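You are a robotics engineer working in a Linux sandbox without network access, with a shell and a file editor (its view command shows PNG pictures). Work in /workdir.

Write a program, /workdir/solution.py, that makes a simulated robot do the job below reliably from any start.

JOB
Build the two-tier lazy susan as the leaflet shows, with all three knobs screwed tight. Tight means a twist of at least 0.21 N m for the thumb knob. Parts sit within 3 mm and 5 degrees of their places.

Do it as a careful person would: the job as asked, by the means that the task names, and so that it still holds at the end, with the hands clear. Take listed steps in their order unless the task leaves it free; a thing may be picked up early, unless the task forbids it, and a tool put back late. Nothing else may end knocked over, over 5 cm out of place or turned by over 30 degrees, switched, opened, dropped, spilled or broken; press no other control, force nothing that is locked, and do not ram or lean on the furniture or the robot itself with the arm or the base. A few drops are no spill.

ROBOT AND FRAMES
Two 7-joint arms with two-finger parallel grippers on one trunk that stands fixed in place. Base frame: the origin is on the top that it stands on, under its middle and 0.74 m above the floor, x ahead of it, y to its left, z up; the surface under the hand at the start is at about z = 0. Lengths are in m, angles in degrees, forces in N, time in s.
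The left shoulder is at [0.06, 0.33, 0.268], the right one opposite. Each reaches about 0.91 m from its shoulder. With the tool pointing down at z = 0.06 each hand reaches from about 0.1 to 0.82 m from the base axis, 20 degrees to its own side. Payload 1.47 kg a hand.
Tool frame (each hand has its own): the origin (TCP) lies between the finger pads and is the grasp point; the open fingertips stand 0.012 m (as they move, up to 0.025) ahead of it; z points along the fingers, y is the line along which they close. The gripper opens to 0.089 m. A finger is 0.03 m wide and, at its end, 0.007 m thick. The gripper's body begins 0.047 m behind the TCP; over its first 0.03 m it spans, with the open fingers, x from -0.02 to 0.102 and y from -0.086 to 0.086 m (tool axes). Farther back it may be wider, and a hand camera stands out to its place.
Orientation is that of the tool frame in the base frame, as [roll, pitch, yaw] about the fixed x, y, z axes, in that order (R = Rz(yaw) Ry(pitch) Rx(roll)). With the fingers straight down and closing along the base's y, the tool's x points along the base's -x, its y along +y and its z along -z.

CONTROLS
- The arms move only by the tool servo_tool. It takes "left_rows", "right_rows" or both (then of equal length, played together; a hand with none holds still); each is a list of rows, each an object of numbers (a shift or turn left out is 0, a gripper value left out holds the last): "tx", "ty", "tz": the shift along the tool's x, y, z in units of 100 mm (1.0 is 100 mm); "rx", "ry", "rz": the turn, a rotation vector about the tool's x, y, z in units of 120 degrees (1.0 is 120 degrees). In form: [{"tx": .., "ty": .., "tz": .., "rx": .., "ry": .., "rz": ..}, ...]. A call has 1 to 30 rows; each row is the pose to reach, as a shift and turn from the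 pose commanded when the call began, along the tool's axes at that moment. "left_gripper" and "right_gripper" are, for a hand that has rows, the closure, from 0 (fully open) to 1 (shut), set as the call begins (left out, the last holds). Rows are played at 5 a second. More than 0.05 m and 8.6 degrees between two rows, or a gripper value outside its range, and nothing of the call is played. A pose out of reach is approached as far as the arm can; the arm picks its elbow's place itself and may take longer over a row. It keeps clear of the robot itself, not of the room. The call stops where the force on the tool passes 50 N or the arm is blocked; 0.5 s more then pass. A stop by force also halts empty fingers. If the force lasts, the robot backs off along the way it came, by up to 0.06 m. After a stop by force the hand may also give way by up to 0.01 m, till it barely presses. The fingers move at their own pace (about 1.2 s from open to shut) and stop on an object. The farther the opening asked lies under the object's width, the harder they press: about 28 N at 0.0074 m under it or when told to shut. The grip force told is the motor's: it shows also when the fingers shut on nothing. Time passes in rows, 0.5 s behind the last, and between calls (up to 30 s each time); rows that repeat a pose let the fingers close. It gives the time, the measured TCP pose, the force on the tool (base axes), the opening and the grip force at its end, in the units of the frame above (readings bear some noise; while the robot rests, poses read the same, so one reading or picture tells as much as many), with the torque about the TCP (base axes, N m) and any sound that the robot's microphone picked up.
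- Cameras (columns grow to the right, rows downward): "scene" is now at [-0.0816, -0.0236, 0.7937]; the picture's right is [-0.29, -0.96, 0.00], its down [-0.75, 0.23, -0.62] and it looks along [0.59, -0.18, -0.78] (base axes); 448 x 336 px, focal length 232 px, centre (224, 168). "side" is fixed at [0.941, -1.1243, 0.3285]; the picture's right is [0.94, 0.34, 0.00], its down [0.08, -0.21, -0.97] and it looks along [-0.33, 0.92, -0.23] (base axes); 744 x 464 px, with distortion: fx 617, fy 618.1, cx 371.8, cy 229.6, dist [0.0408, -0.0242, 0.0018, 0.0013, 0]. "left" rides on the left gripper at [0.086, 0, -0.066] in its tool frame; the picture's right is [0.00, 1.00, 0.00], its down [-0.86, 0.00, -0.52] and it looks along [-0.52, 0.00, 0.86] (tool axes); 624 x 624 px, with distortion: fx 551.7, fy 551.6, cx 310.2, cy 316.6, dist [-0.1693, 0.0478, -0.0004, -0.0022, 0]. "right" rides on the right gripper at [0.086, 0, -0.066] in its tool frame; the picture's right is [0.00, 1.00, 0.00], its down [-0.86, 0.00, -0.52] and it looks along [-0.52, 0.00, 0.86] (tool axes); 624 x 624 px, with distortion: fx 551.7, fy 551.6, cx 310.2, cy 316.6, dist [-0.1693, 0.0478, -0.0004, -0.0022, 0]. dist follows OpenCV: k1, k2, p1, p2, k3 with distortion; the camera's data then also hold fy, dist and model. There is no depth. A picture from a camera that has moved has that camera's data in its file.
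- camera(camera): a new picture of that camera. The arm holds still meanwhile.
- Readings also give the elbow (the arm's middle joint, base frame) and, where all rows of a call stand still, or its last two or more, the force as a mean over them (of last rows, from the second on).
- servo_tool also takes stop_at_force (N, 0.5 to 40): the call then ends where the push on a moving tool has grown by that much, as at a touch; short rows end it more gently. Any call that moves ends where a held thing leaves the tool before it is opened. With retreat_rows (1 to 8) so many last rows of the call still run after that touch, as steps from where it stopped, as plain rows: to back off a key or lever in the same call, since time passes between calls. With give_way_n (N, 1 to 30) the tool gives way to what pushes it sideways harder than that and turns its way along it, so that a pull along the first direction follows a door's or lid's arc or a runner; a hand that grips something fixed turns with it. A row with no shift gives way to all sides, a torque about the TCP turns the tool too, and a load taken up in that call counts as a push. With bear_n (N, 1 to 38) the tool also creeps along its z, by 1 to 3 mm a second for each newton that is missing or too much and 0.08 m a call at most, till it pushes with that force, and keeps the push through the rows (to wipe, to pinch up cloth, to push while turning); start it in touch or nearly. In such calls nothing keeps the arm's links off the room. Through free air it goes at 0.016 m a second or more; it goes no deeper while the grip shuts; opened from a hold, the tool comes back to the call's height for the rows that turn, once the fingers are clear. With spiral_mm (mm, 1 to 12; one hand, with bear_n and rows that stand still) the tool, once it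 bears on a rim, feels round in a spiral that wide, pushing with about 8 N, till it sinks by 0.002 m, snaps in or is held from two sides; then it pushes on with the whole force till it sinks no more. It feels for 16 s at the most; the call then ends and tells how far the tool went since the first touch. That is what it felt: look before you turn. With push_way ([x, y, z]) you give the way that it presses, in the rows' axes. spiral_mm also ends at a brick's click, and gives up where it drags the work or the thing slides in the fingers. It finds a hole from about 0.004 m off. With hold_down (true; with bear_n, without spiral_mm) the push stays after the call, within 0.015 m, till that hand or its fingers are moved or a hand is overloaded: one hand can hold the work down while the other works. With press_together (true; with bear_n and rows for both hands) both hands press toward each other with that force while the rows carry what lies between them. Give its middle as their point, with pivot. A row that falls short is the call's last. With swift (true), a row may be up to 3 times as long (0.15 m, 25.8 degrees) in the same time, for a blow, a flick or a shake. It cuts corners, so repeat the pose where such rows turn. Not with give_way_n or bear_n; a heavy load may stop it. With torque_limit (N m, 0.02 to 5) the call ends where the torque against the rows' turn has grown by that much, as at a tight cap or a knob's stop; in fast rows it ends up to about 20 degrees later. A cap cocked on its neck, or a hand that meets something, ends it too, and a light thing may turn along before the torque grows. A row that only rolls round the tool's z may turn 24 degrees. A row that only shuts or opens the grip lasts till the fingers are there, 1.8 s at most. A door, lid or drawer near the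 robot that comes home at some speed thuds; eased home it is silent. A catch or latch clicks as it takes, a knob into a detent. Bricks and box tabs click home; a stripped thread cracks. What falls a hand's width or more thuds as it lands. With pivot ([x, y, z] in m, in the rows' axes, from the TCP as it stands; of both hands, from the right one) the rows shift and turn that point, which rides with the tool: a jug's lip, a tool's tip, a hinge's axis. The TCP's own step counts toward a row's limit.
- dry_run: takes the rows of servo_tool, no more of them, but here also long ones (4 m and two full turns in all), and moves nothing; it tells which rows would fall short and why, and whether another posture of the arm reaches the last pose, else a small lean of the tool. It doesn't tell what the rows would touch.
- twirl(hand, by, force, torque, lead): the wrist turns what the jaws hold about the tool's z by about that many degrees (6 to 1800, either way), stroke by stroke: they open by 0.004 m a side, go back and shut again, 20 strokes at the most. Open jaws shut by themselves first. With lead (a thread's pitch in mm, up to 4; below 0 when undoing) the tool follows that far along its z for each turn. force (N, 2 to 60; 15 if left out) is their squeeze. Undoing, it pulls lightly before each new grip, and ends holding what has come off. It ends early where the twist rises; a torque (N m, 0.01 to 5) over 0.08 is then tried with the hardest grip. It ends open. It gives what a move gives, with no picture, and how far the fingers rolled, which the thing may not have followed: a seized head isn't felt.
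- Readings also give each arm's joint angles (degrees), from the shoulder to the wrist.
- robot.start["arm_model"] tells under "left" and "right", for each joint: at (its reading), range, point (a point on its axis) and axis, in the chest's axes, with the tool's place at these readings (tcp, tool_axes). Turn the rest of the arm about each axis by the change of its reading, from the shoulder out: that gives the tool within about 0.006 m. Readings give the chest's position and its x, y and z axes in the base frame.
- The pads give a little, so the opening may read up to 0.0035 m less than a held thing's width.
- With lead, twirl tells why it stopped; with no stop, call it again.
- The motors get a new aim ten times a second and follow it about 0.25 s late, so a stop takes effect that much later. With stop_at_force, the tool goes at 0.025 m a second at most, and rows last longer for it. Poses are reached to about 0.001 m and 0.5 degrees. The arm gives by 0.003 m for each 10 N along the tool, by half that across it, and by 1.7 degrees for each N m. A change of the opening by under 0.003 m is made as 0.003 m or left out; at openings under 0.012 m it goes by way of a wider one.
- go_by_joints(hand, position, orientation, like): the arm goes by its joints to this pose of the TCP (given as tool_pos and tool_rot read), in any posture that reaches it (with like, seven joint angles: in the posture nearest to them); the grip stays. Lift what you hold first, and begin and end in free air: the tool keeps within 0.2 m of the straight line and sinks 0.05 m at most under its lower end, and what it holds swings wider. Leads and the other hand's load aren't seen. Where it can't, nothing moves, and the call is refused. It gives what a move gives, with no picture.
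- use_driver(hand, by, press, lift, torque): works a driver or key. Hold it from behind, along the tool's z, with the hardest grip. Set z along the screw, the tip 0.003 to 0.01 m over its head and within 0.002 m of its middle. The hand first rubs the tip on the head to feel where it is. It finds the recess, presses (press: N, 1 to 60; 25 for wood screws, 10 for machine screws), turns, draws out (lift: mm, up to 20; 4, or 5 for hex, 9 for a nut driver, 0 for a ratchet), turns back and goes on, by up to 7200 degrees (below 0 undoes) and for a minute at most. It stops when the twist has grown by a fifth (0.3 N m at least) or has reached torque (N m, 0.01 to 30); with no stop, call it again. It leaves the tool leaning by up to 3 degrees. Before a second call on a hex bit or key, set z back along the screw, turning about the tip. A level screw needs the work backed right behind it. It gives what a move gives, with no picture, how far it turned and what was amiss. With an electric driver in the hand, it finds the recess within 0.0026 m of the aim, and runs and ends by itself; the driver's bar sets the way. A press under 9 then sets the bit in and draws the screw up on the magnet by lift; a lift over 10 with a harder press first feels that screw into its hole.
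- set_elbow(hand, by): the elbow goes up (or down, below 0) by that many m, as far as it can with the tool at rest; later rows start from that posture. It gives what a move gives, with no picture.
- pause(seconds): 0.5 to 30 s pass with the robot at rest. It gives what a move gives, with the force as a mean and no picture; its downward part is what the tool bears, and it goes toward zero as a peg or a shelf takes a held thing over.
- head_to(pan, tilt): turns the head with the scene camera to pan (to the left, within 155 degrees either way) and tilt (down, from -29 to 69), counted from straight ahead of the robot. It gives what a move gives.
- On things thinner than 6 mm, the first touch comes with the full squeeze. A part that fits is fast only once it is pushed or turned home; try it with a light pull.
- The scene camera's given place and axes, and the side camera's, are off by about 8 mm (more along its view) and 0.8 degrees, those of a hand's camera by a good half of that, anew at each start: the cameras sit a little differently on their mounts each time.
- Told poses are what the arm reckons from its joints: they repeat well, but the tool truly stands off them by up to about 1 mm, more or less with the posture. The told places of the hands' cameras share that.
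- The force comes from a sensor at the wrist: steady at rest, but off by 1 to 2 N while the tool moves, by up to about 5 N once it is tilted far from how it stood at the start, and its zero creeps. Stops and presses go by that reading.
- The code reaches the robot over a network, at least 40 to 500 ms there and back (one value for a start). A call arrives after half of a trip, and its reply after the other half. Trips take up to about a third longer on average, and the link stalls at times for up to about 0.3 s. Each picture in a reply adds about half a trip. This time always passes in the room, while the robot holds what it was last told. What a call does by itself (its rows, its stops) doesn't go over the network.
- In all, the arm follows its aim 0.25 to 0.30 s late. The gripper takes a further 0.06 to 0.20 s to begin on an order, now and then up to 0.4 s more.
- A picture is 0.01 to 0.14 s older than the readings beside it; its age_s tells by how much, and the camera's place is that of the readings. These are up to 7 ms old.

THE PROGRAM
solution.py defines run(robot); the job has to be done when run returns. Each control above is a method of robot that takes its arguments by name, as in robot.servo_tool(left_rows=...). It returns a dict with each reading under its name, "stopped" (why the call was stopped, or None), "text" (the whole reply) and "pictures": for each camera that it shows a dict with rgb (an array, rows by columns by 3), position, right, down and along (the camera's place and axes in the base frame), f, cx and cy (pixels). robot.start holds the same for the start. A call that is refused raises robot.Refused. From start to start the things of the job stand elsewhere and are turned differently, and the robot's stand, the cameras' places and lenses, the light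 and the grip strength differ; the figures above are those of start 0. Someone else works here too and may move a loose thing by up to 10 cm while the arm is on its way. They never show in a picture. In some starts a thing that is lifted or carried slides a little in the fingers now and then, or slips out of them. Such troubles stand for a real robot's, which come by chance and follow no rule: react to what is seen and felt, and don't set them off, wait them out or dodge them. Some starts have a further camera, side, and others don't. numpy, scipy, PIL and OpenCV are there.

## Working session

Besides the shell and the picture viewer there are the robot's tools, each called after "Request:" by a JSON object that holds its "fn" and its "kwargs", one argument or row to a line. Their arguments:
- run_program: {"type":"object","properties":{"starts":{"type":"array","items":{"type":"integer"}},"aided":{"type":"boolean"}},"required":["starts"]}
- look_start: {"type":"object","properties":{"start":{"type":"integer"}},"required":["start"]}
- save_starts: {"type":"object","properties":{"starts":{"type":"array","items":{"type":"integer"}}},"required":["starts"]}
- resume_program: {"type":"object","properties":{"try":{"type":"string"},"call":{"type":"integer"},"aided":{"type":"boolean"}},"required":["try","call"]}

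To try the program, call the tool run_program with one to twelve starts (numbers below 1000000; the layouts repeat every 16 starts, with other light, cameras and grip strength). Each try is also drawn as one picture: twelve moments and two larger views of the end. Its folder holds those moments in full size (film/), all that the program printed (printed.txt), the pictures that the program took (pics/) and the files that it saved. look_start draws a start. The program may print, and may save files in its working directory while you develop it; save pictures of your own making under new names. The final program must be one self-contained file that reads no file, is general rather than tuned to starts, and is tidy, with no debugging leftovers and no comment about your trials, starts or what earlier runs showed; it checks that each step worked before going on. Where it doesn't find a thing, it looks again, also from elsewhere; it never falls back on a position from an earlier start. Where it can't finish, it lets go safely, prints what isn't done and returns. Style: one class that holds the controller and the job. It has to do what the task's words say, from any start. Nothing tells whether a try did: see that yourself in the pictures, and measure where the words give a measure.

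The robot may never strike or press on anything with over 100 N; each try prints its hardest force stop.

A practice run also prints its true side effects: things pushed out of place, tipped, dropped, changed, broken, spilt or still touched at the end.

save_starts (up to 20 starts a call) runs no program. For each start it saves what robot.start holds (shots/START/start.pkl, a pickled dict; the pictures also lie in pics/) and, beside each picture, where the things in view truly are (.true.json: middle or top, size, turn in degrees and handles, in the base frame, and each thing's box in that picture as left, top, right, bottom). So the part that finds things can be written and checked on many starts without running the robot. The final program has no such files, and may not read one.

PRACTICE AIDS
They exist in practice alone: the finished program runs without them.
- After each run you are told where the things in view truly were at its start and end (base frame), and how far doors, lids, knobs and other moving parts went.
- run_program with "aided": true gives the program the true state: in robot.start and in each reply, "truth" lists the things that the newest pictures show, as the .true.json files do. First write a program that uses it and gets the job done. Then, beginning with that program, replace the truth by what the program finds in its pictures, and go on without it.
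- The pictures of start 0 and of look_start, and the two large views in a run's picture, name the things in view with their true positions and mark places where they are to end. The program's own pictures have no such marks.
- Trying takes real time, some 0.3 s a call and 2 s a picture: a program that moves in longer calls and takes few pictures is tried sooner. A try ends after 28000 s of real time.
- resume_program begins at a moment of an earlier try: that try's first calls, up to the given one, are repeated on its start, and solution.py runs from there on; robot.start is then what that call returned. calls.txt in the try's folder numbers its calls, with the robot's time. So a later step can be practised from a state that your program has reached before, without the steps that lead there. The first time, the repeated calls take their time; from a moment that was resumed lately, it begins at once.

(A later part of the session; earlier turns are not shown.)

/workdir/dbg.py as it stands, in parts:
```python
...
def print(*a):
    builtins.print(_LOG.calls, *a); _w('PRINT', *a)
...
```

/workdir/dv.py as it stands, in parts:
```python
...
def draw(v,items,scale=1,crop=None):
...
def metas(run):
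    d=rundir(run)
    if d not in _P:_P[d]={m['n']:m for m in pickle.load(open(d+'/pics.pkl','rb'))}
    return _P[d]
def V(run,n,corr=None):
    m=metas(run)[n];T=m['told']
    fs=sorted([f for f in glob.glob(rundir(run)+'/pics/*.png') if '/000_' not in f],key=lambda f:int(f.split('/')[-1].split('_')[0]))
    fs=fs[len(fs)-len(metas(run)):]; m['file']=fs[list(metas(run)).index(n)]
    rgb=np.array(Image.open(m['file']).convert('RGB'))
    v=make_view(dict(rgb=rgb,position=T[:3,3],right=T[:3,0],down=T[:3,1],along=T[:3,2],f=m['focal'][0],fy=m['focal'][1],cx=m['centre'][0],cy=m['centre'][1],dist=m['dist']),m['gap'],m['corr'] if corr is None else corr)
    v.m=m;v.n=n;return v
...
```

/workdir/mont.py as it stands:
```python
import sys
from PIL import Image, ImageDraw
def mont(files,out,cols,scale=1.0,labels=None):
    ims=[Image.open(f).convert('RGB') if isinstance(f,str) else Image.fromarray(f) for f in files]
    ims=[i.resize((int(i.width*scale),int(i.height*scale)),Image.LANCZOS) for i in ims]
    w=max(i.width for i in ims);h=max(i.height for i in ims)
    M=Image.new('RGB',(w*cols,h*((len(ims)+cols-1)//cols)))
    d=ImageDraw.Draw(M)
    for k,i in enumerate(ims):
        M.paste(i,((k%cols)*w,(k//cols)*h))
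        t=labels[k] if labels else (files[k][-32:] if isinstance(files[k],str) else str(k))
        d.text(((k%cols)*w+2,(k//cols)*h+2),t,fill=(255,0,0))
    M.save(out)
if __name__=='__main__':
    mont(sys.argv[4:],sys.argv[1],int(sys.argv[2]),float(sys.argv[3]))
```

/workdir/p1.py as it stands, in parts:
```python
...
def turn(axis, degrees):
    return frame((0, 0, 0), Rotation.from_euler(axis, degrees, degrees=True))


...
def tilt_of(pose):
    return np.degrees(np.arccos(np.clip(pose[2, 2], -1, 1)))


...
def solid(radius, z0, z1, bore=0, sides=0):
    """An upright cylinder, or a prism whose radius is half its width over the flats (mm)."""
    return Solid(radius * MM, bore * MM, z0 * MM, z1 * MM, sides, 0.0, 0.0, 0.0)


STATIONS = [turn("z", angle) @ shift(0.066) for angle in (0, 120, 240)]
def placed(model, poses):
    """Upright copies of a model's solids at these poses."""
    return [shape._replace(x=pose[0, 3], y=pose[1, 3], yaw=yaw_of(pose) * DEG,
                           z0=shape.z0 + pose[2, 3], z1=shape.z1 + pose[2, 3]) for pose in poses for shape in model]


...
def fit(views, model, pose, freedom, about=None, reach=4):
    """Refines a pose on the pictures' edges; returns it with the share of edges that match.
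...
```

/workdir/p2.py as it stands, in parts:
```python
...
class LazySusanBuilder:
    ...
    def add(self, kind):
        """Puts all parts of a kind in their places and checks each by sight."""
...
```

View /workdir/v/a.png

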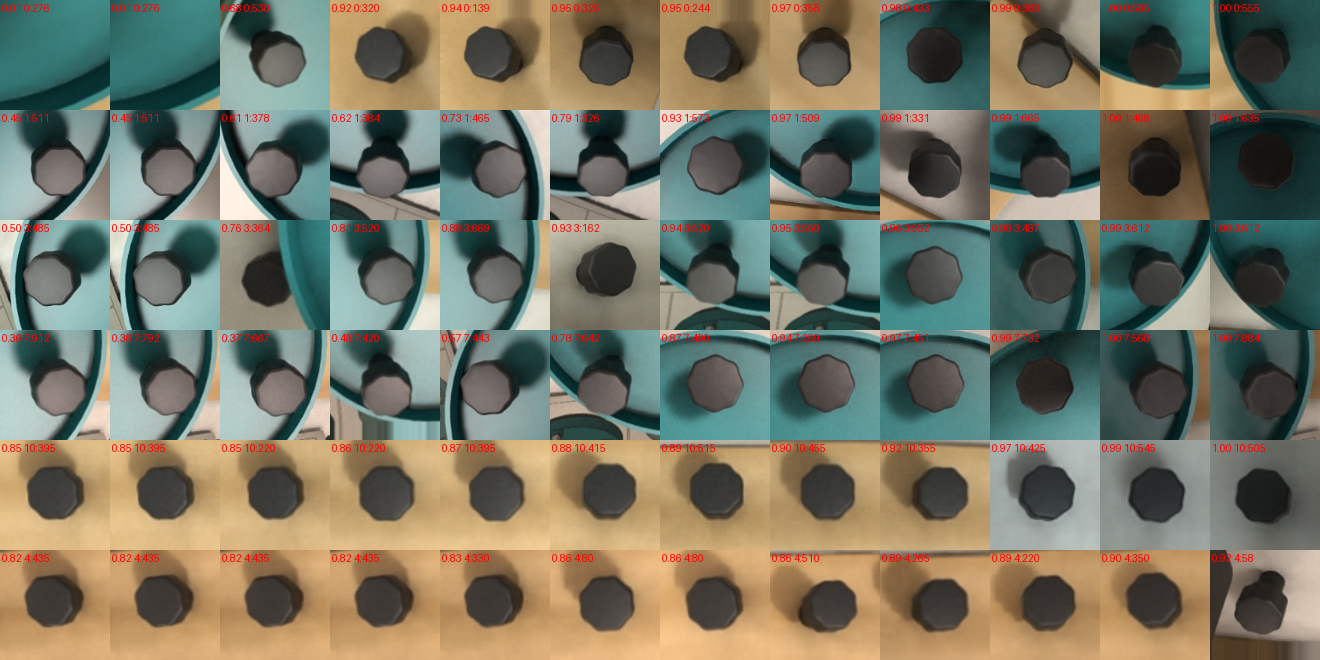

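```bash
cd /workdir && cat >> dv.py <<'E'
def picks(R):
    "yields (kind, origin pose, pre-grasp ns, grip n, carry ns)"
    M=list(metas(R).values())
    for i,m in enumerate(M):
        if m['load'] and not M[i-1]['load']:
            j=i
            while j<len(M) and M[j]['load']: j+=1
            yield m['load']['kind'],m['load']['origin'],[M[i-3]['n'],M[i-2]['n']],M[i-1]['n'],[x['n'] for x in M[i:j]]
E
cat > t4.py <<'E'
from dv import *
import sys
D={}
for s in (0,1,3,7,10,4):
    R=f'012_start{s}';seen=set()
    for k,o,pre,g,c in picks(R):
        if k not in seen and tilt_of(o)<3: seen.add(k);D.setdefault(k,[]).append((R,o,pre,g))
def mk(kind,p):
    if kind=='ring': return [solid(p[0],p[2],p[3],bore=p[1])]
    if kind=='upper tier': return [solid(p[0],0,p[2],bore=p[1]),solid(p[0]-1,0,p[3]),*placed([solid(p[4],p[3]-.1,p[3])],STATIONS)]
    if kind=='knob': return [solid(p[0],0,p[2]),solid(p[1],p[2],p[3],sides=8),solid(p[4],p[5]-.1,p[5],sides=8)]
    if kind=='post': return [solid(p[0],0,p[1],sides=4),solid(p[2],p[1],100,sides=4),solid(p[3],100,p[4])]
for kind,p in (('ring',[55,38.8,1,9]),('upper tier',[95,92,16,4,4]),('knob',[8,13,18,29,12,30]),('post',[6,97.5,6,2.9,113.5])):
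    if kind[0] not in sys.argv[1]: continue
    S_=[([V(R,n) for n in pre+[g]*(kind!='post')],o) for R,o,pre,g in D[kind]]
    if kind=='knob': S_=[(vs,max((fit(vs,mk(kind,p),o@turn('z',a),(2,2,2,.3,.3,10)) for a in range(0,45,9)),key=lambda f:f[1])[0]) for vs,o in S_]
    def Q(p): return np.mean([fit(vs,mk(kind,p),o,(2,2,2,1,1,2),reach=3)[1] for vs,o in S_])
    p=np.array(p,float);q=Q(p);print(kind,p,q)
    for st in (.6,.3,.15):
        for i in range(len(p)):
            for d in (st,-st):
                for _ in range(4):
                    p2=p.copy();p2[i]+=d;q2=Q(p2)
                    if q2<=q+.001:break
                    p,q=p2,q2
    print(kind,p,q)
    ims=[]
    for vs,o in S_[1:3]:
        f=fit(vs,mk(kind,p),o,(2,2,2,1,1,2),reach=3)[0];ims.append(draw(vs[1],[(mk(kind,p),f)],{'ring':1.4,'knob':3,'post':2,'upper tier':1}[kind],420) if kind!='upper tier' else cv2.resize(draw(vs[2],[(mk(kind,p),f)])[:420,:],(420,283)))
    mont(ims,f'v/d{kind[0]}.png',1)
E
export OMP_NUM_THREADS=1; (python3 t4.py rk > v/o1 &  python3 t4.py up > v/o2; wait; cat v/o1 v/o2); python3 mont.py v/a.png 4 1 v/dr.png v/dk.png v/dp.png v/du.png
```

```text
ring [55.  38.8  1.   9. ] 0.6600392809497847
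ring [55.   38.95  1.9   9.  ] 0.7365243868282846
knob [ 8. 13. 18. 29. 12. 30.] 0.6152074484509737
knob [ 7.85 13.   16.5  29.   12.   30.  ] 0.6677226252512992
upper tier [95. 92. 16.  4.  4.] 0.8027822767714727
upper tier [95.  92.  15.1  3.4  4. ] 0.819469880820988
post [  6.   97.5   6.    2.9 113.5] 0.6524701266501843
post [  6.    98.55   6.     2.9  112.9 ] 0.6950783075535115
```

View /workdir/v/a.png

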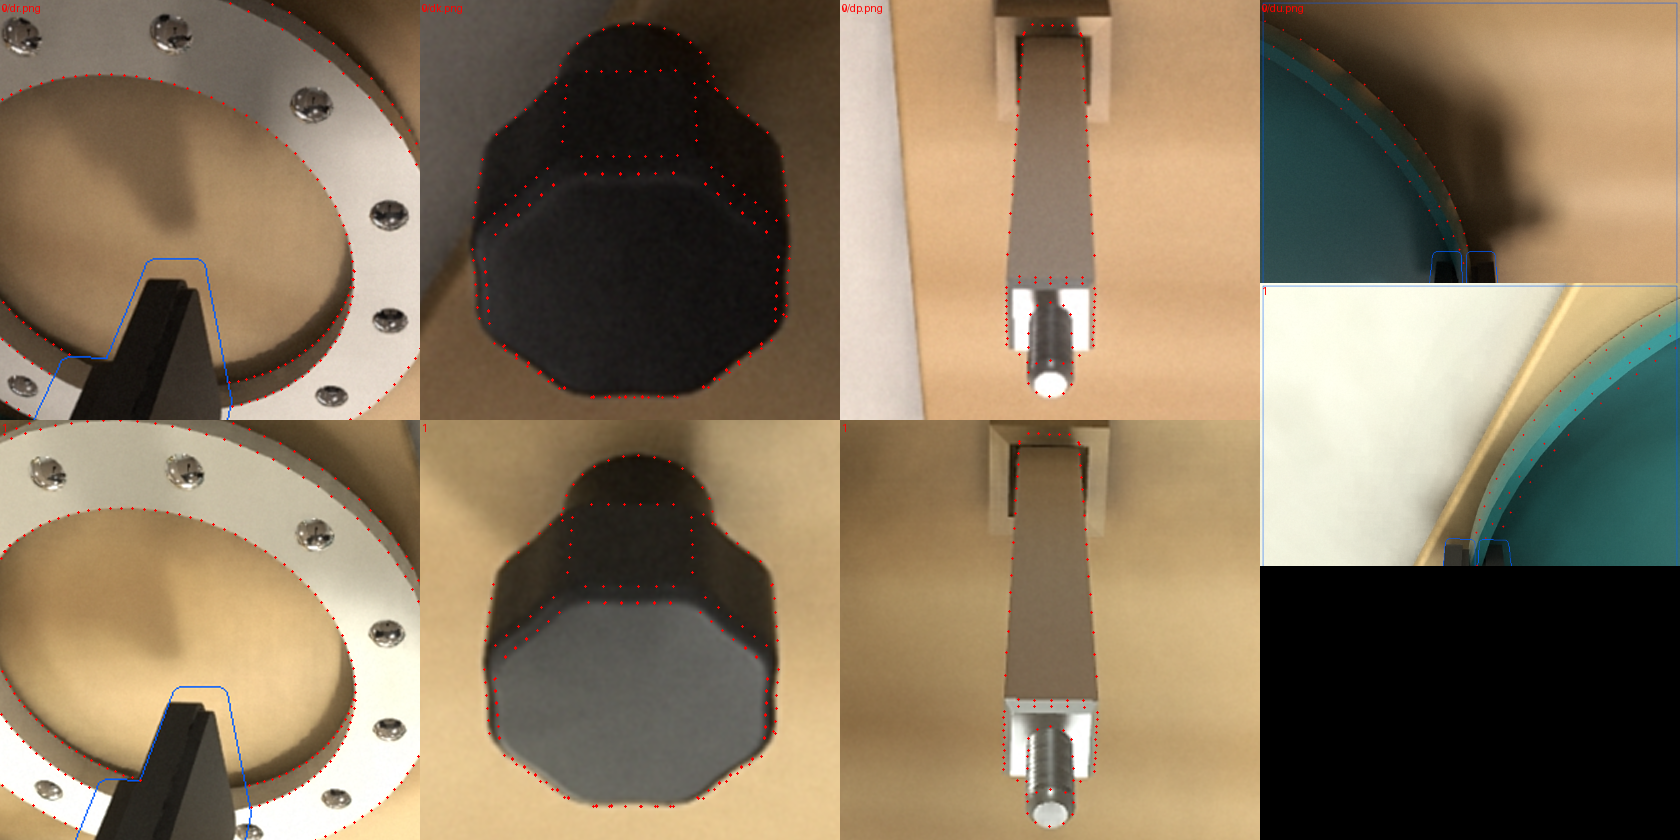

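```bash
cd /workdir && wc -l p1.py p2.py dbg.py && cat p1.py
```

```text
  523 p1.py
  825 p2.py
   76 dbg.py
 1424 total
"""Builds the two-tier lazy susan: ball ring, lower tier, three posts, upper tier, three knobs.

Parts are found by fitting their edges to the hand cameras' pictures. Poses are 4 x 4
matrices in the base frame; a part's own frame has its origin at the middle of its foot.
"""
from collections import namedtuple
from contextlib import suppress
from functools import lru_cache
from itertools import product
from types import SimpleNamespace

import cv2
import numpy as np
from numpy.linalg import inv, norm
from scipy.optimize import least_squares
from scipy.spatial import Delaunay
from scipy.spatial.transform import Rotation

MM = 0.001
DEG = np.pi / 180


# ---------------------------------------------------------------- poses

def shift(x=0.0, y=0.0, z=0.0):
    pose = np.eye(4)
    pose[:3, 3] = x, y, z
    return pose


def frame(position, rotation):
    pose = shift(*position)
    pose[:3, :3] = rotation.as_matrix()
    return pose


def turn(axis, degrees):
    return frame((0, 0, 0), Rotation.from_euler(axis, degrees, degrees=True))


def twist(vector):
    """The pose, or stack of poses, for a shift followed by a rotation vector."""
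    vector = np.asarray(vector, float)
    pose = np.tile(np.eye(4), vector.shape[:-1] + (1, 1))
    pose[..., :3, :3] = Rotation.from_rotvec(vector[..., 3:]).as_matrix()
    pose[..., :3, 3] = vector[..., :3]
    return pose


def apply(pose, points):
    return np.asarray(points) @ np.swapaxes(pose[..., :3, :3], -1, -2) + pose[..., None, :3, 3]


def wrap(degrees, period=360):
    return (degrees + period / 2) % period - period / 2


def yaw_of(pose):
    return np.degrees(np.arctan2(pose[1, 0], pose[0, 0]))


def tilt_of(pose):
    return np.degrees(np.arccos(np.clip(pose[2, 2], -1, 1)))


def levelled(pose):
    return shift(*pose[:3, 3]) @ turn("z", yaw_of(pose))


def apart(a, b):
    """Horizontal distance between two poses."""
    return norm(a[:2, 3] - b[:2, 3])


def angle_between(a, b):
    return np.degrees(np.arccos(np.clip((np.trace(a[:3, :3].T @ b[:3, :3]) - 1) / 2, -1, 1)))


def span(half, step):
    count = round(half / step)
    return np.arange(-count, count + 1) * step


def grid(*axes):
    return np.stack(np.meshgrid(*axes, indexing="ij"), -1).reshape(-1, len(axes)).astype(float)


# ---------------------------------------------------------------- shapes

Solid = namedtuple("Solid", "radius bore z0 z1 sides x y yaw")


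def solid(radius, z0, z1, bore=0, sides=0):
    """An upright cylinder, or a prism whose radius is half its width over the flats (mm)."""
    return Solid(radius * MM, bore * MM, z0 * MM, z1 * MM, sides, 0.0, 0.0, 0.0)


STATIONS = [turn("z", angle) @ shift(0.066) for angle in (0, 120, 240)]


def placed(model, poses):
    """Upright copies of a model's solids at these poses."""
    return [shape._replace(x=pose[0, 3], y=pose[1, 3], yaw=yaw_of(pose) * DEG,
                           z0=shape.z0 + pose[2, 3], z1=shape.z1 + pose[2, 3]) for pose in poses for shape in model]


POST_TOP = [solid(6, 97.5, 100, sides=4), solid(2.9, 100, 113.5)]
MODELS = {
    "base": [solid(75, 0, 11.5), solid(38, 11.5, 16), solid(5, 18, 39)],
    "ring": [solid(55, 0, 10, bore=38.8)],
    "lower tier": [solid(95, 0, 24, bore=92), solid(94, 0, 4), solid(12, 4, 14, bore=5.2),
                   *placed([solid(9.3, 4, 22, bore=7.2, sides=4)], STATIONS)],
    "post": [solid(6, 0, 97.5, sides=4), *POST_TOP],
    "upper tier": [solid(95, 0, 16, bore=92), solid(94, 0, 4), *placed([solid(4, 3.9, 4)], STATIONS)],
    "knob": [solid(8, 0, 18), solid(13.4, 18, 29.6)],
}
SEATS = {
    "base": [shift()],
    "ring": [shift(z=0.012)],
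    "lower tier": [shift(z=0.022)],
    "post": [station @ shift(z=0.026) for station in STATIONS],
    "upper tier": [shift(z=0.126)],
    "knob": [station @ shift(z=0.130) for station in STATIONS],
}
LEAFLET_LEAN = turn("y", -29)
LEAFLET_DRAWINGS = [(-0.152, 0.063), (-0.051, 0.057), (0.05, 0.076), (0.151, 0.07), (0.05, 0.204), (0.151, 0.178)]

CAMERA_MOUNT = shift(0.0864, 0, -0.0671) @ turn("xyz", (-31.14, 0, 90))


def fingertip(gap):
    """How far the fingertips stand ahead of the TCP at this opening."""
    return np.sqrt(0.055 ** 2 - (gap / 2 - 0.009) ** 2) - 0.030


def finger_boxes(gap):
    """Boxes (low corner, high corner) round the fingers, in the tool frame."""
    tip, inner = fingertip(gap), gap / 2
    boxes = [((-0.015, inner, tip - 0.021), (0.015, inner + 0.007, tip)),
             ((-0.015, inner, tip - 0.045), (0.015, inner + 0.013, tip - 0.021)),
             ((-0.018, inner + 0.002, tip - 0.072), (0.018, inner + 0.03, tip - 0.045))]
    return np.sort([np.multiply(box, (1, side, 1)) for box in boxes for side in (1, -1)], axis=1)


def corners(shape, spacing):
    """Points round the lower and the upper end of a solid."""
    count = shape.sides or max(12, int(2 * np.pi * shape.radius / spacing))
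    angles = shape.yaw + (np.arange(count) + 0.5) * 2 * np.pi / count
    radius = shape.radius / (np.cos(np.pi / count) if shape.sides else 1)
    ring = np.c_[shape.x + radius * np.cos(angles), shape.y + radius * np.sin(angles)]
    return np.array([np.c_[ring, np.full(count, z)] for z in (shape.z0, shape.z1)])


def inside(model, points, margin=0.15 * MM):
    hit = np.zeros(points.shape[:-1], bool)
    for shape in model:
        level = (points[..., 2] > shape.z0 + margin) & (points[..., 2] < shape.z1 - margin)
        x, y = points[level, 0] - shape.x, points[level, 1] - shape.y
        r = np.hypot(x, y)
        if shape.sides:
            r *= np.cos(wrap(np.arctan2(y, x) - shape.yaw, 2 * np.pi / shape.sides))
        hit[level] |= (r < shape.radius - margin) & (r > shape.bore + margin if shape.bore else True)
    return hit


def wall_edges(shape, radius, eye, spacing):
    """Yields points and tangents along the edges of a solid's outer or inner wall."""
    centre = np.array([shape.x, shape.y, 0])
    if shape.sides:
        half = radius * np.tan(np.pi / shape.sides)
        count = max(2, int(2 * half / spacing))
        faces = shape.yaw + np.arange(shape.sides) * 2 * np.pi / shape.sides
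        angles = np.repeat(faces, count)
        along = np.tile(np.linspace(-0.7, 0.7, count) * half, shape.sides)
        uprights, distance = faces + np.pi / shape.sides, np.hypot(radius, half)
    else:
        count = int(np.clip(2 * np.pi * radius / spacing, 10, 120))
        angles, along = np.arange(count) * 2 * np.pi / count, np.zeros(count)
        dx, dy, _ = eye - centre
        spread = np.arccos(radius / max(radius, np.hypot(dx, dy)))
        uprights = np.arctan2(dy, dx) + np.array([-spread, spread] if radius == shape.radius else [])
        distance = radius
    outward = np.c_[np.cos(angles), np.sin(angles), 0 * angles]
    tangents = np.c_[-np.sin(angles), np.cos(angles), 0 * angles]
    for z in (shape.z0, shape.z1):
        yield centre + radius * outward + along[:, None] * tangents + (0, 0, z), tangents
    count = min(int((shape.z1 - shape.z0) / spacing / 1.5), 16)
    heights = np.linspace(shape.z0, shape.z1, count + 2)[1:-1]
    for angle in uprights:
        yield (centre + grid(distance * np.cos(angle), distance * np.sin(angle), heights),
               np.tile((0, 0, 1.0), (count, 1)))


def outline(model, eye, spacing):
    """Points and tangents of the edges that can be seen from eye, in the model's frame."""
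    edges = [edge for shape in model for radius in (shape.radius, shape.bore) if radius
             for edge in wall_edges(shape, radius, eye, spacing)]
    points, tangents = (np.vstack(column) for column in zip(*edges))
    rays = (eye - points) / norm(eye - points, axis=1, keepdims=True)
    steps = np.r_[0.6:6:0.7, 6:40:2] * MM
    seen = ~inside(model, points[:, None] + rays[:, None] * steps[:, None]).any(1)
    return points[seen], tangents[seen]


# ---------------------------------------------------------------- pictures

def make_view(picture, gap, correction):
    """A hand camera's picture with its lens, its pose and the tool's pose."""
    axes = np.c_[picture["right"], picture["down"], picture["along"]]
    told = frame(picture["position"], Rotation.from_matrix(axes))
    rgb = np.ascontiguousarray(picture["rgb"], np.uint8)
    view = SimpleNamespace(
        rgb=rgb, tone=cv2.GaussianBlur(np.sqrt(rgb.astype(np.float32) + 8), (0, 0), 0.8),
        focal=np.array([picture["f"], picture.get("fy", picture["f"])]),
        centre=np.array([picture["cx"], picture["cy"]]),
        distortion=np.asarray(picture.get("dist", np.zeros(5)), float),
        told=told, tool=told @ inv(CAMERA_MOUNT), gap=gap, edges=None, dark=None)
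    correct_view(view, correction)
    return view


def correct_view(view, correction):
    """Sets the camera's true pose and masks the fingers out."""
    view.pose = view.told @ correction
    view.hidden = np.ones(view.rgb.shape[:2], np.uint8)
    view.hidden[4:-4, 4:-4] = 0
    for low, high in finger_boxes(view.gap):
        paint(view.hidden, view, apply(view.tool, grid(*zip(low, high))), border=4)


def pixels(view, points):
    """Pixels of points given in the camera's own frame."""
    depth = np.maximum(points[..., 2], 0.01)
    x, y = points[..., 0] / depth, points[..., 1] / depth
    k1, k2, p1, p2, k3 = view.distortion
    r2 = np.minimum(x * x + y * y, 1.5)
    radial = 1 + r2 * (k1 + r2 * (k2 + r2 * k3))
    u = x * radial + 2 * p1 * x * y + p2 * (r2 + 2 * x * x)
    v = y * radial + 2 * p2 * x * y + p1 * (r2 + 2 * y * y)
    return np.stack([u, v], -1) * view.focal + view.centre


def project(view, points):
    return pixels(view, apply(inv(view.pose), points))


def on_plane(view, uv, z):
    """The points at height z that these pixels show."""
    lens = np.vstack([np.c_[np.diag(view.focal), view.centre], (0, 0, 1)])
    xy = cv2.undistortPoints(np.array(uv, float).reshape(-1, 1, 2), lens, view.distortion)[:, 0]
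    rays = np.c_[xy, np.ones(len(xy))] @ view.pose[:3, :3].T
    return view.pose[:3, 3] + rays * (z - view.pose[2, 3]) / np.minimum(rays[:, 2:], -0.01)


def nearest(view, uv):
    """Row and column indices of pixels; those outside the picture fall on its hidden border."""
    rows, columns = view.hidden.shape
    return (np.clip(uv[..., 1] + 0.5, 0, rows - 1).astype(int),
            np.clip(uv[..., 0] + 0.5, 0, columns - 1).astype(int))


def paint(mask, view, points, border=0):
    hull = cv2.convexHull(np.clip(project(view, points), -2000, 3000).round().astype(np.int32))
    cv2.fillConvexPoly(mask, hull, 1)
    if border:
        cv2.polylines(mask, [hull], True, 1, 2 * border)


def silhouette(view, kind, pose, border=0):
    mask = np.zeros_like(view.hidden)
    for shape in MODELS[kind]:
        paint(mask, view, apply(pose, np.vstack(corners(shape, 4 * MM))), border)
    return mask


def without(view, things):
    """A copy of the view in which these (kind, pose) things are masked out."""
    masks = [silhouette(view, kind, pose, border=3) for kind, pose in things]
    return SimpleNamespace(**{**vars(view), "hidden": np.max([view.hidden, *masks], axis=0)})


def colour_mask(view, hues, saturation):
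    hsv = cv2.cvtColor(cv2.blur(view.rgb, (5, 5)), cv2.COLOR_RGB2HSV)
    return cv2.inRange(hsv, (hues[0] // 2, int(255 * saturation), 20), (hues[1] // 2, 255, 255)) > 0


def teal_mask(view):
    return colour_mask(view, (130, 215), 0.25)


def dark_mask(view):
    """Patches that are blacker than their surroundings."""
    if view.dark is None:
        rgb = cv2.blur(view.rgb, (3, 3)).astype(np.float32)
        light = 2 * rgb.max(2) - rgb.min(2)
        size = int(0.045 * view.focal[0] / max(view.pose[2, 3] - 0.1, 0.15))
        view.dark = light < 0.55 * cv2.morphologyEx(light, cv2.MORPH_CLOSE, np.ones((size, size), np.uint8))
        view.dark &= light < 130
    return view.dark & (view.hidden == 0)


def edge_maps(view):
    """For eight directions, how clearly an edge crosses near each pixel (0 to 255)."""
    if view.edges is None:
        dx, dy = (cv2.Sobel(view.tone, cv2.CV_32F, *order, scale=1 / 8) for order in ((1, 0), (0, 1)))
        xx, xy, yy = (dx * dx).sum(2), (dx * dy).sum(2), (dy * dy).sum(2)
        faint = max(0.08, 2.5 * float(np.sqrt(np.median(xx + yy))))
        ways = [(float(np.cos(a)), float(np.sin(a))) for a in np.arange(8) * np.pi / 8]
        slopes = [np.sqrt(np.abs(xx * c * c + xy * 2 * c * s + yy * s * s)) for c, s in ways]
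        maps = []
        for k in range(8):
            clear = np.maximum(slopes[k] - 1.5 * slopes[k - 4], 0) ** 2
            near = cv2.dilate(255 * clear / (clear + faint ** 2), np.ones((3, 3), np.uint8))
            maps.append(cv2.GaussianBlur(near, (0, 0), 1).astype(np.uint8))
        view.edges = np.array(maps)
    return view.edges


# ---------------------------------------------------------------- fitting shapes to pictures

def model_edges(view, model, to_camera):
    """Edge points of a model that face the camera, with their pixels and normals."""
    eye = inv(to_camera)[:3, 3]
    points, tangents = outline(model, eye, 5 * norm(eye) / view.focal[0])
    uv = pixels(view, apply(to_camera, points))
    along = pixels(view, apply(to_camera, points + 0.1 * MM * tangents)) - uv
    return points, uv, along[:, ::-1] * (-1, 1) / (norm(along, axis=1, keepdims=True) + 1e-12)


def edge_scores(views, model, poses):
    """For a stack of similar poses, the share of the model's edges that the pictures bear out."""
    found, seen = np.zeros(len(poses)), np.zeros(len(poses))
    for view in views:
        to_camera = inv(view.pose) @ poses
        middle = to_camera[len(poses) // 2]
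        if norm(middle[:2, 3]) > 0.75 * middle[2, 3] + model[0].radius:
            continue
        points, _, normals = model_edges(view, model, middle)
        if len(points):
            some = slice(None, None, 1 + len(points) // 150)
            ways = np.round(np.arctan2(normals[some, 1], normals[some, 0]) * 8 / np.pi).astype(int) % 8
            at = nearest(view, pixels(view, apply(to_camera, points[some])))
            shown = view.hidden[at] == 0
            found += (edge_maps(view)[(ways, *at)] * shown).mean(1) / 255
            seen += shown.mean(1)
    return found / (seen + 0.3)


def search(views, model, pose, axes, about=None):
    """The best of a grid of shifts and turns of pose, taken in the frame about."""
    about = pose if about is None else about
    poses = about @ twist(grid(*axes)) @ inv(about) @ pose
    return poses[edge_scores(views, model, poses).argmax()]


def find_edges(view, uv, normals, reach):
    """Offset along each normal to the likeliest edge, and that edge's weight (0 to 1)."""
    offsets = span(2 * reach + 1.5, 0.5)
    at = (uv[:, None] + normals[:, None] * offsets[:, None]).astype(np.float32)
    profile = cv2.remap(view.tone, at, None, cv2.INTER_LINEAR, borderMode=cv2.BORDER_REPLICATE)
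    slope = norm(profile[:, 2:] - profile[:, :-2], axis=2)
    before, middle, after = slope[:, :-2], slope[:, 1:-1], slope[:, 2:]
    offsets = offsets[2:-2]
    weight = middle ** 2 / (middle ** 2 + 0.2 ** 2)
    merit = ((middle >= before) & (middle > after)) * weight * np.exp(-0.5 * (offsets / reach) ** 2)
    best = np.arange(len(uv)), merit.argmax(1)
    bend = np.minimum(before[best] - 2 * middle[best] + after[best], -1e-6)
    fine = np.clip(0.25 * (before[best] - after[best]) / bend, -0.25, 0.25)
    return offsets[best[1]] + fine, weight[best] * (merit[best] > 0)


def fit(views, model, pose, freedom, about=None, reach=4):
    """Refines a pose on the pictures' edges; returns it with the share of edges that match.

    freedom is the doubt in the pose along (mm) and round (degrees) the axes of the frame about.
    """
    about = pose if about is None else about
    scale = np.multiply(freedom, [MM] * 3 + [DEG] * 3)
    x, quality = np.zeros(6), 0.0
    for width in np.maximum(reach * 0.7 ** np.arange(7), 1.3):
        trials = about @ twist((x + 1e-3 * np.eye(7, 6, -1)) * scale) @ inv(about) @ pose
        matches = []
        for view in views:
            to_camera = inv(view.pose) @ trials
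            points, uv, normals = model_edges(view, model, to_camera[0])
            shown = view.hidden[nearest(view, uv)] == 0
            if shown.sum() > 5:
                points, uv, normals = points[shown], uv[shown], normals[shown]
                slopes = 1e3 * ((pixels(view, apply(to_camera[1:], points)) - uv) * normals).sum(2).T
                matches.append((slopes, *find_edges(view, uv, normals, width)))
        if not matches:
            return pose, 0.0
        slopes, offsets, weights = (np.concatenate(column) for column in zip(*matches))
        step = np.zeros(6)
        for _ in range(4):
            trust = weights / (1 + ((slopes @ step - offsets) / (0.4 * width)) ** 2) / (1 + width) ** 2
            step = np.linalg.solve(slopes.T * trust @ slopes + np.eye(6), slopes.T * trust @ offsets - x)
        x += step
        quality = float(np.mean(weights * np.exp(-0.5 * (slopes @ step - offsets) ** 2)))
    return about @ twist(x * scale) @ inv(about) @ pose, quality


def sweep(views, model, starts, region, step, count):
    """The best separate places for a model within region (x, y, half depth, half width)."""
    x, y, depth, width = region
    tile = twist(grid(span(12 * step, step), span(12 * step, step), 0, 0, 0, 0))
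    peaks = []
    for start, (dx, dy) in product(starts, grid(span(depth, 25 * step), span(width, 25 * step))):
        poses = tile @ shift(x + dx, y + dy) @ start
        scores = edge_scores(views, model, poses)
        peaks.append((scores.max(), poses[scores.argmax()]))
    return distinct(peaks)[:count]


def distinct(rated):
    """The poses of (rating, pose) pairs, best first, without repeats of the same place."""
    kept = []
    for _, pose in sorted(rated, key=lambda pair: -pair[0]):
        if all(apart(pose, other) > 0.018 for other in kept):
            kept.append(pose)
    return kept


def round_solids(model):
    return [shape for shape in model if not (shape.x or shape.y)]


def fit_disc(views, model, pose, play=0.008):
    """Pose of the base, the ring or a tier within play of pose; its match as a whole and at the stations."""
    plain = round_solids(model)
    marks = model[len(plain):]
    near = span(play, 1.5 * MM)
    pose = search(views, plain, pose, (near, near, span(play, 3 * MM), 0, 0, 0))
    pose, quality = fit(views, plain, pose, (4, 4, 4, 3, 3, 0))
    if not marks:
        return pose, quality, quality
    turned = [pose @ turn("z", angle) for angle in range(-60, 60, 10)]
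    fine = twist(grid(0, 0, 0, 0, 0, span(5 * DEG, DEG)))
    scores = np.array([edge_scores(views, marks, start @ fine) for start in turned])
    coarse, step = np.unravel_index(scores.argmax(), scores.shape)
    return *fit(views, model, turned[coarse] @ fine[step], (2, 2, 2, 2, 2, 2), reach=2), scores.max()


def find_disc(views, kind, region):
    """The base, the ring or a tier within region, as a list of one pose or none."""
    starts = sweep(views, round_solids(MODELS[kind]), [shift(z=0.005)], region, 4 * MM, 4)
    fits = [fit_disc(views, MODELS[kind], pose) for pose in starts]
    return distinct([(min(match), pose) for pose, *match in fits if min(match) > 0.48])[:1]


def fit_post(views, pose):
    """Pose and match of a post that stands within a few millimetres of pose."""
    near = span(3 * MM, MM)
    fits = []
    for angle in range(0, 90, 15):
        start = search(views, MODELS["post"], pose @ turn("z", angle), (near, near, 2 * near, 0, 0, 0))
        fits.append(fit(views, MODELS["post"], start, (2, 2, 3, 1, 1, 10), reach=3))
    return max(fits, key=lambda pair: pair[1])


def post_evidence(views, pose):
    """How well the second-best picture bears out both a whole post and its upper end."""
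    scores = [0, 0]
    for view in views:
        if not view.hidden[nearest(view, project(view, apply(pose, grid(0, 0, (0.03, 0.114)))))].any():
            scores.append(min(edge_scores([view], model, pose[None])[0] for model in (MODELS["post"], POST_TOP)))
    return sorted(scores)[-2]


def find_posts(views, region):
    starts = [shift(z=0.007) @ turn("z", angle) for angle in (0, 30, 60)]
    fits = [fit_post(views, pose) for pose in sweep(views, MODELS["post"], starts, region, 2.5 * MM, 10)]
    return distinct([(quality, pose) for pose, quality in fits if quality > 0.45 and post_evidence(views, pose) > 0.35])


def knob_overlap(views, pose):
    """How well a knob at pose covers a black patch in the pictures (0 to 1)."""
    shares = []
    for view in views:
        shape = silhouette(view, "knob", pose)
        x, y, width, height = cv2.boundingRect(shape)
        window = np.s_[max(y - height // 4, 0):y + height * 5 // 4, max(x - width // 4, 0):x + width * 5 // 4]
        shown, dark = shape[window] > view.hidden[window], dark_mask(view)[window]
        if shown.sum() > 0.9 * shape[window].sum():
            shares.append((shown & dark).sum() / (shown | dark).sum())
    return sum(shares) / max(len(shares), 2)


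def find_knobs(views, region):
    """Knobs within region, whether they stand, lie or are upside down."""
    middle = shift(z=0.018)
    spots = []
    for view in views:
        _, _, stats, centres = cv2.connectedComponentsWithStats(dark_mask(view).astype(np.uint8))
        for (*_, width, height, area), centre in zip(stats[1:], centres[1:]):
            if area > max(400, 0.45 * max(width, height) ** 2):
                levels = [shift(*on_plane(view, centre, z)[0]) for z in np.r_[8:50:5, 138:160:5] * MM]
                spots += [(knob_overlap(views, spot @ inv(middle)), spot) for spot in levels]
    leans = [np.eye(4), turn("y", 180)] + [turn("yz", (80, angle)) for angle in range(0, 360, 45)]
    rated = []
    for spot in distinct([pair for pair in spots if pair[0] > 0.45]):
        if np.all(np.abs(spot[:2, 3] - region[:2]) < region[2:]):
            for k, lean in enumerate(leans):
                freedom = (4, 4, 4, 0, 0, 0) if k < 2 else (4, 4, 4, 20, 12, 0)
                pose, _ = fit(views, MODELS["knob"], spot @ lean @ inv(middle), freedom, spot @ lean, reach=7)
                rated.append((knob_overlap(views, pose), pose))
    return distinct([pair for pair in rated if pair[0] > 0.72])


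def find_leaflet(views):
    """Pose of the middle of the leaflet's foot, from the teal drawings on it."""
    drawn = np.array([(0, y + dy, z + dz) for y, z in LEAFLET_DRAWINGS
                      for dy, dz in grid((-0.02, 0.02), (-0.02, 0.02))])
    blank = np.vstack([grid(0, span(0.2, 0.05), (0.003, 0.138)), grid(0, span(0.2, 0.1), (0.04, 0.1)),
                       grid(0, (-0.25, 0.25), (0.05, 0.08, 0.19)), grid(0, (-0.15, -0.05), 0.19)])
    places = grid(np.arange(0.15, 0.55, 0.01), span(0.4, 0.01), 0, 0, 0, span(24 * DEG, 4 * DEG))
    poses = twist(places)
    scores = np.zeros(len(poses))
    for view in views:
        teal = teal_mask(view) & (view.hidden == 0)
        for points, sign in ((drawn, 1), (blank, -1)):
            scores += sign * teal[nearest(view, project(view, apply(poses @ LEAFLET_LEAN, points)))].sum(1)
    return poses[scores.argmax()] if scores.max() > 10 else None
```

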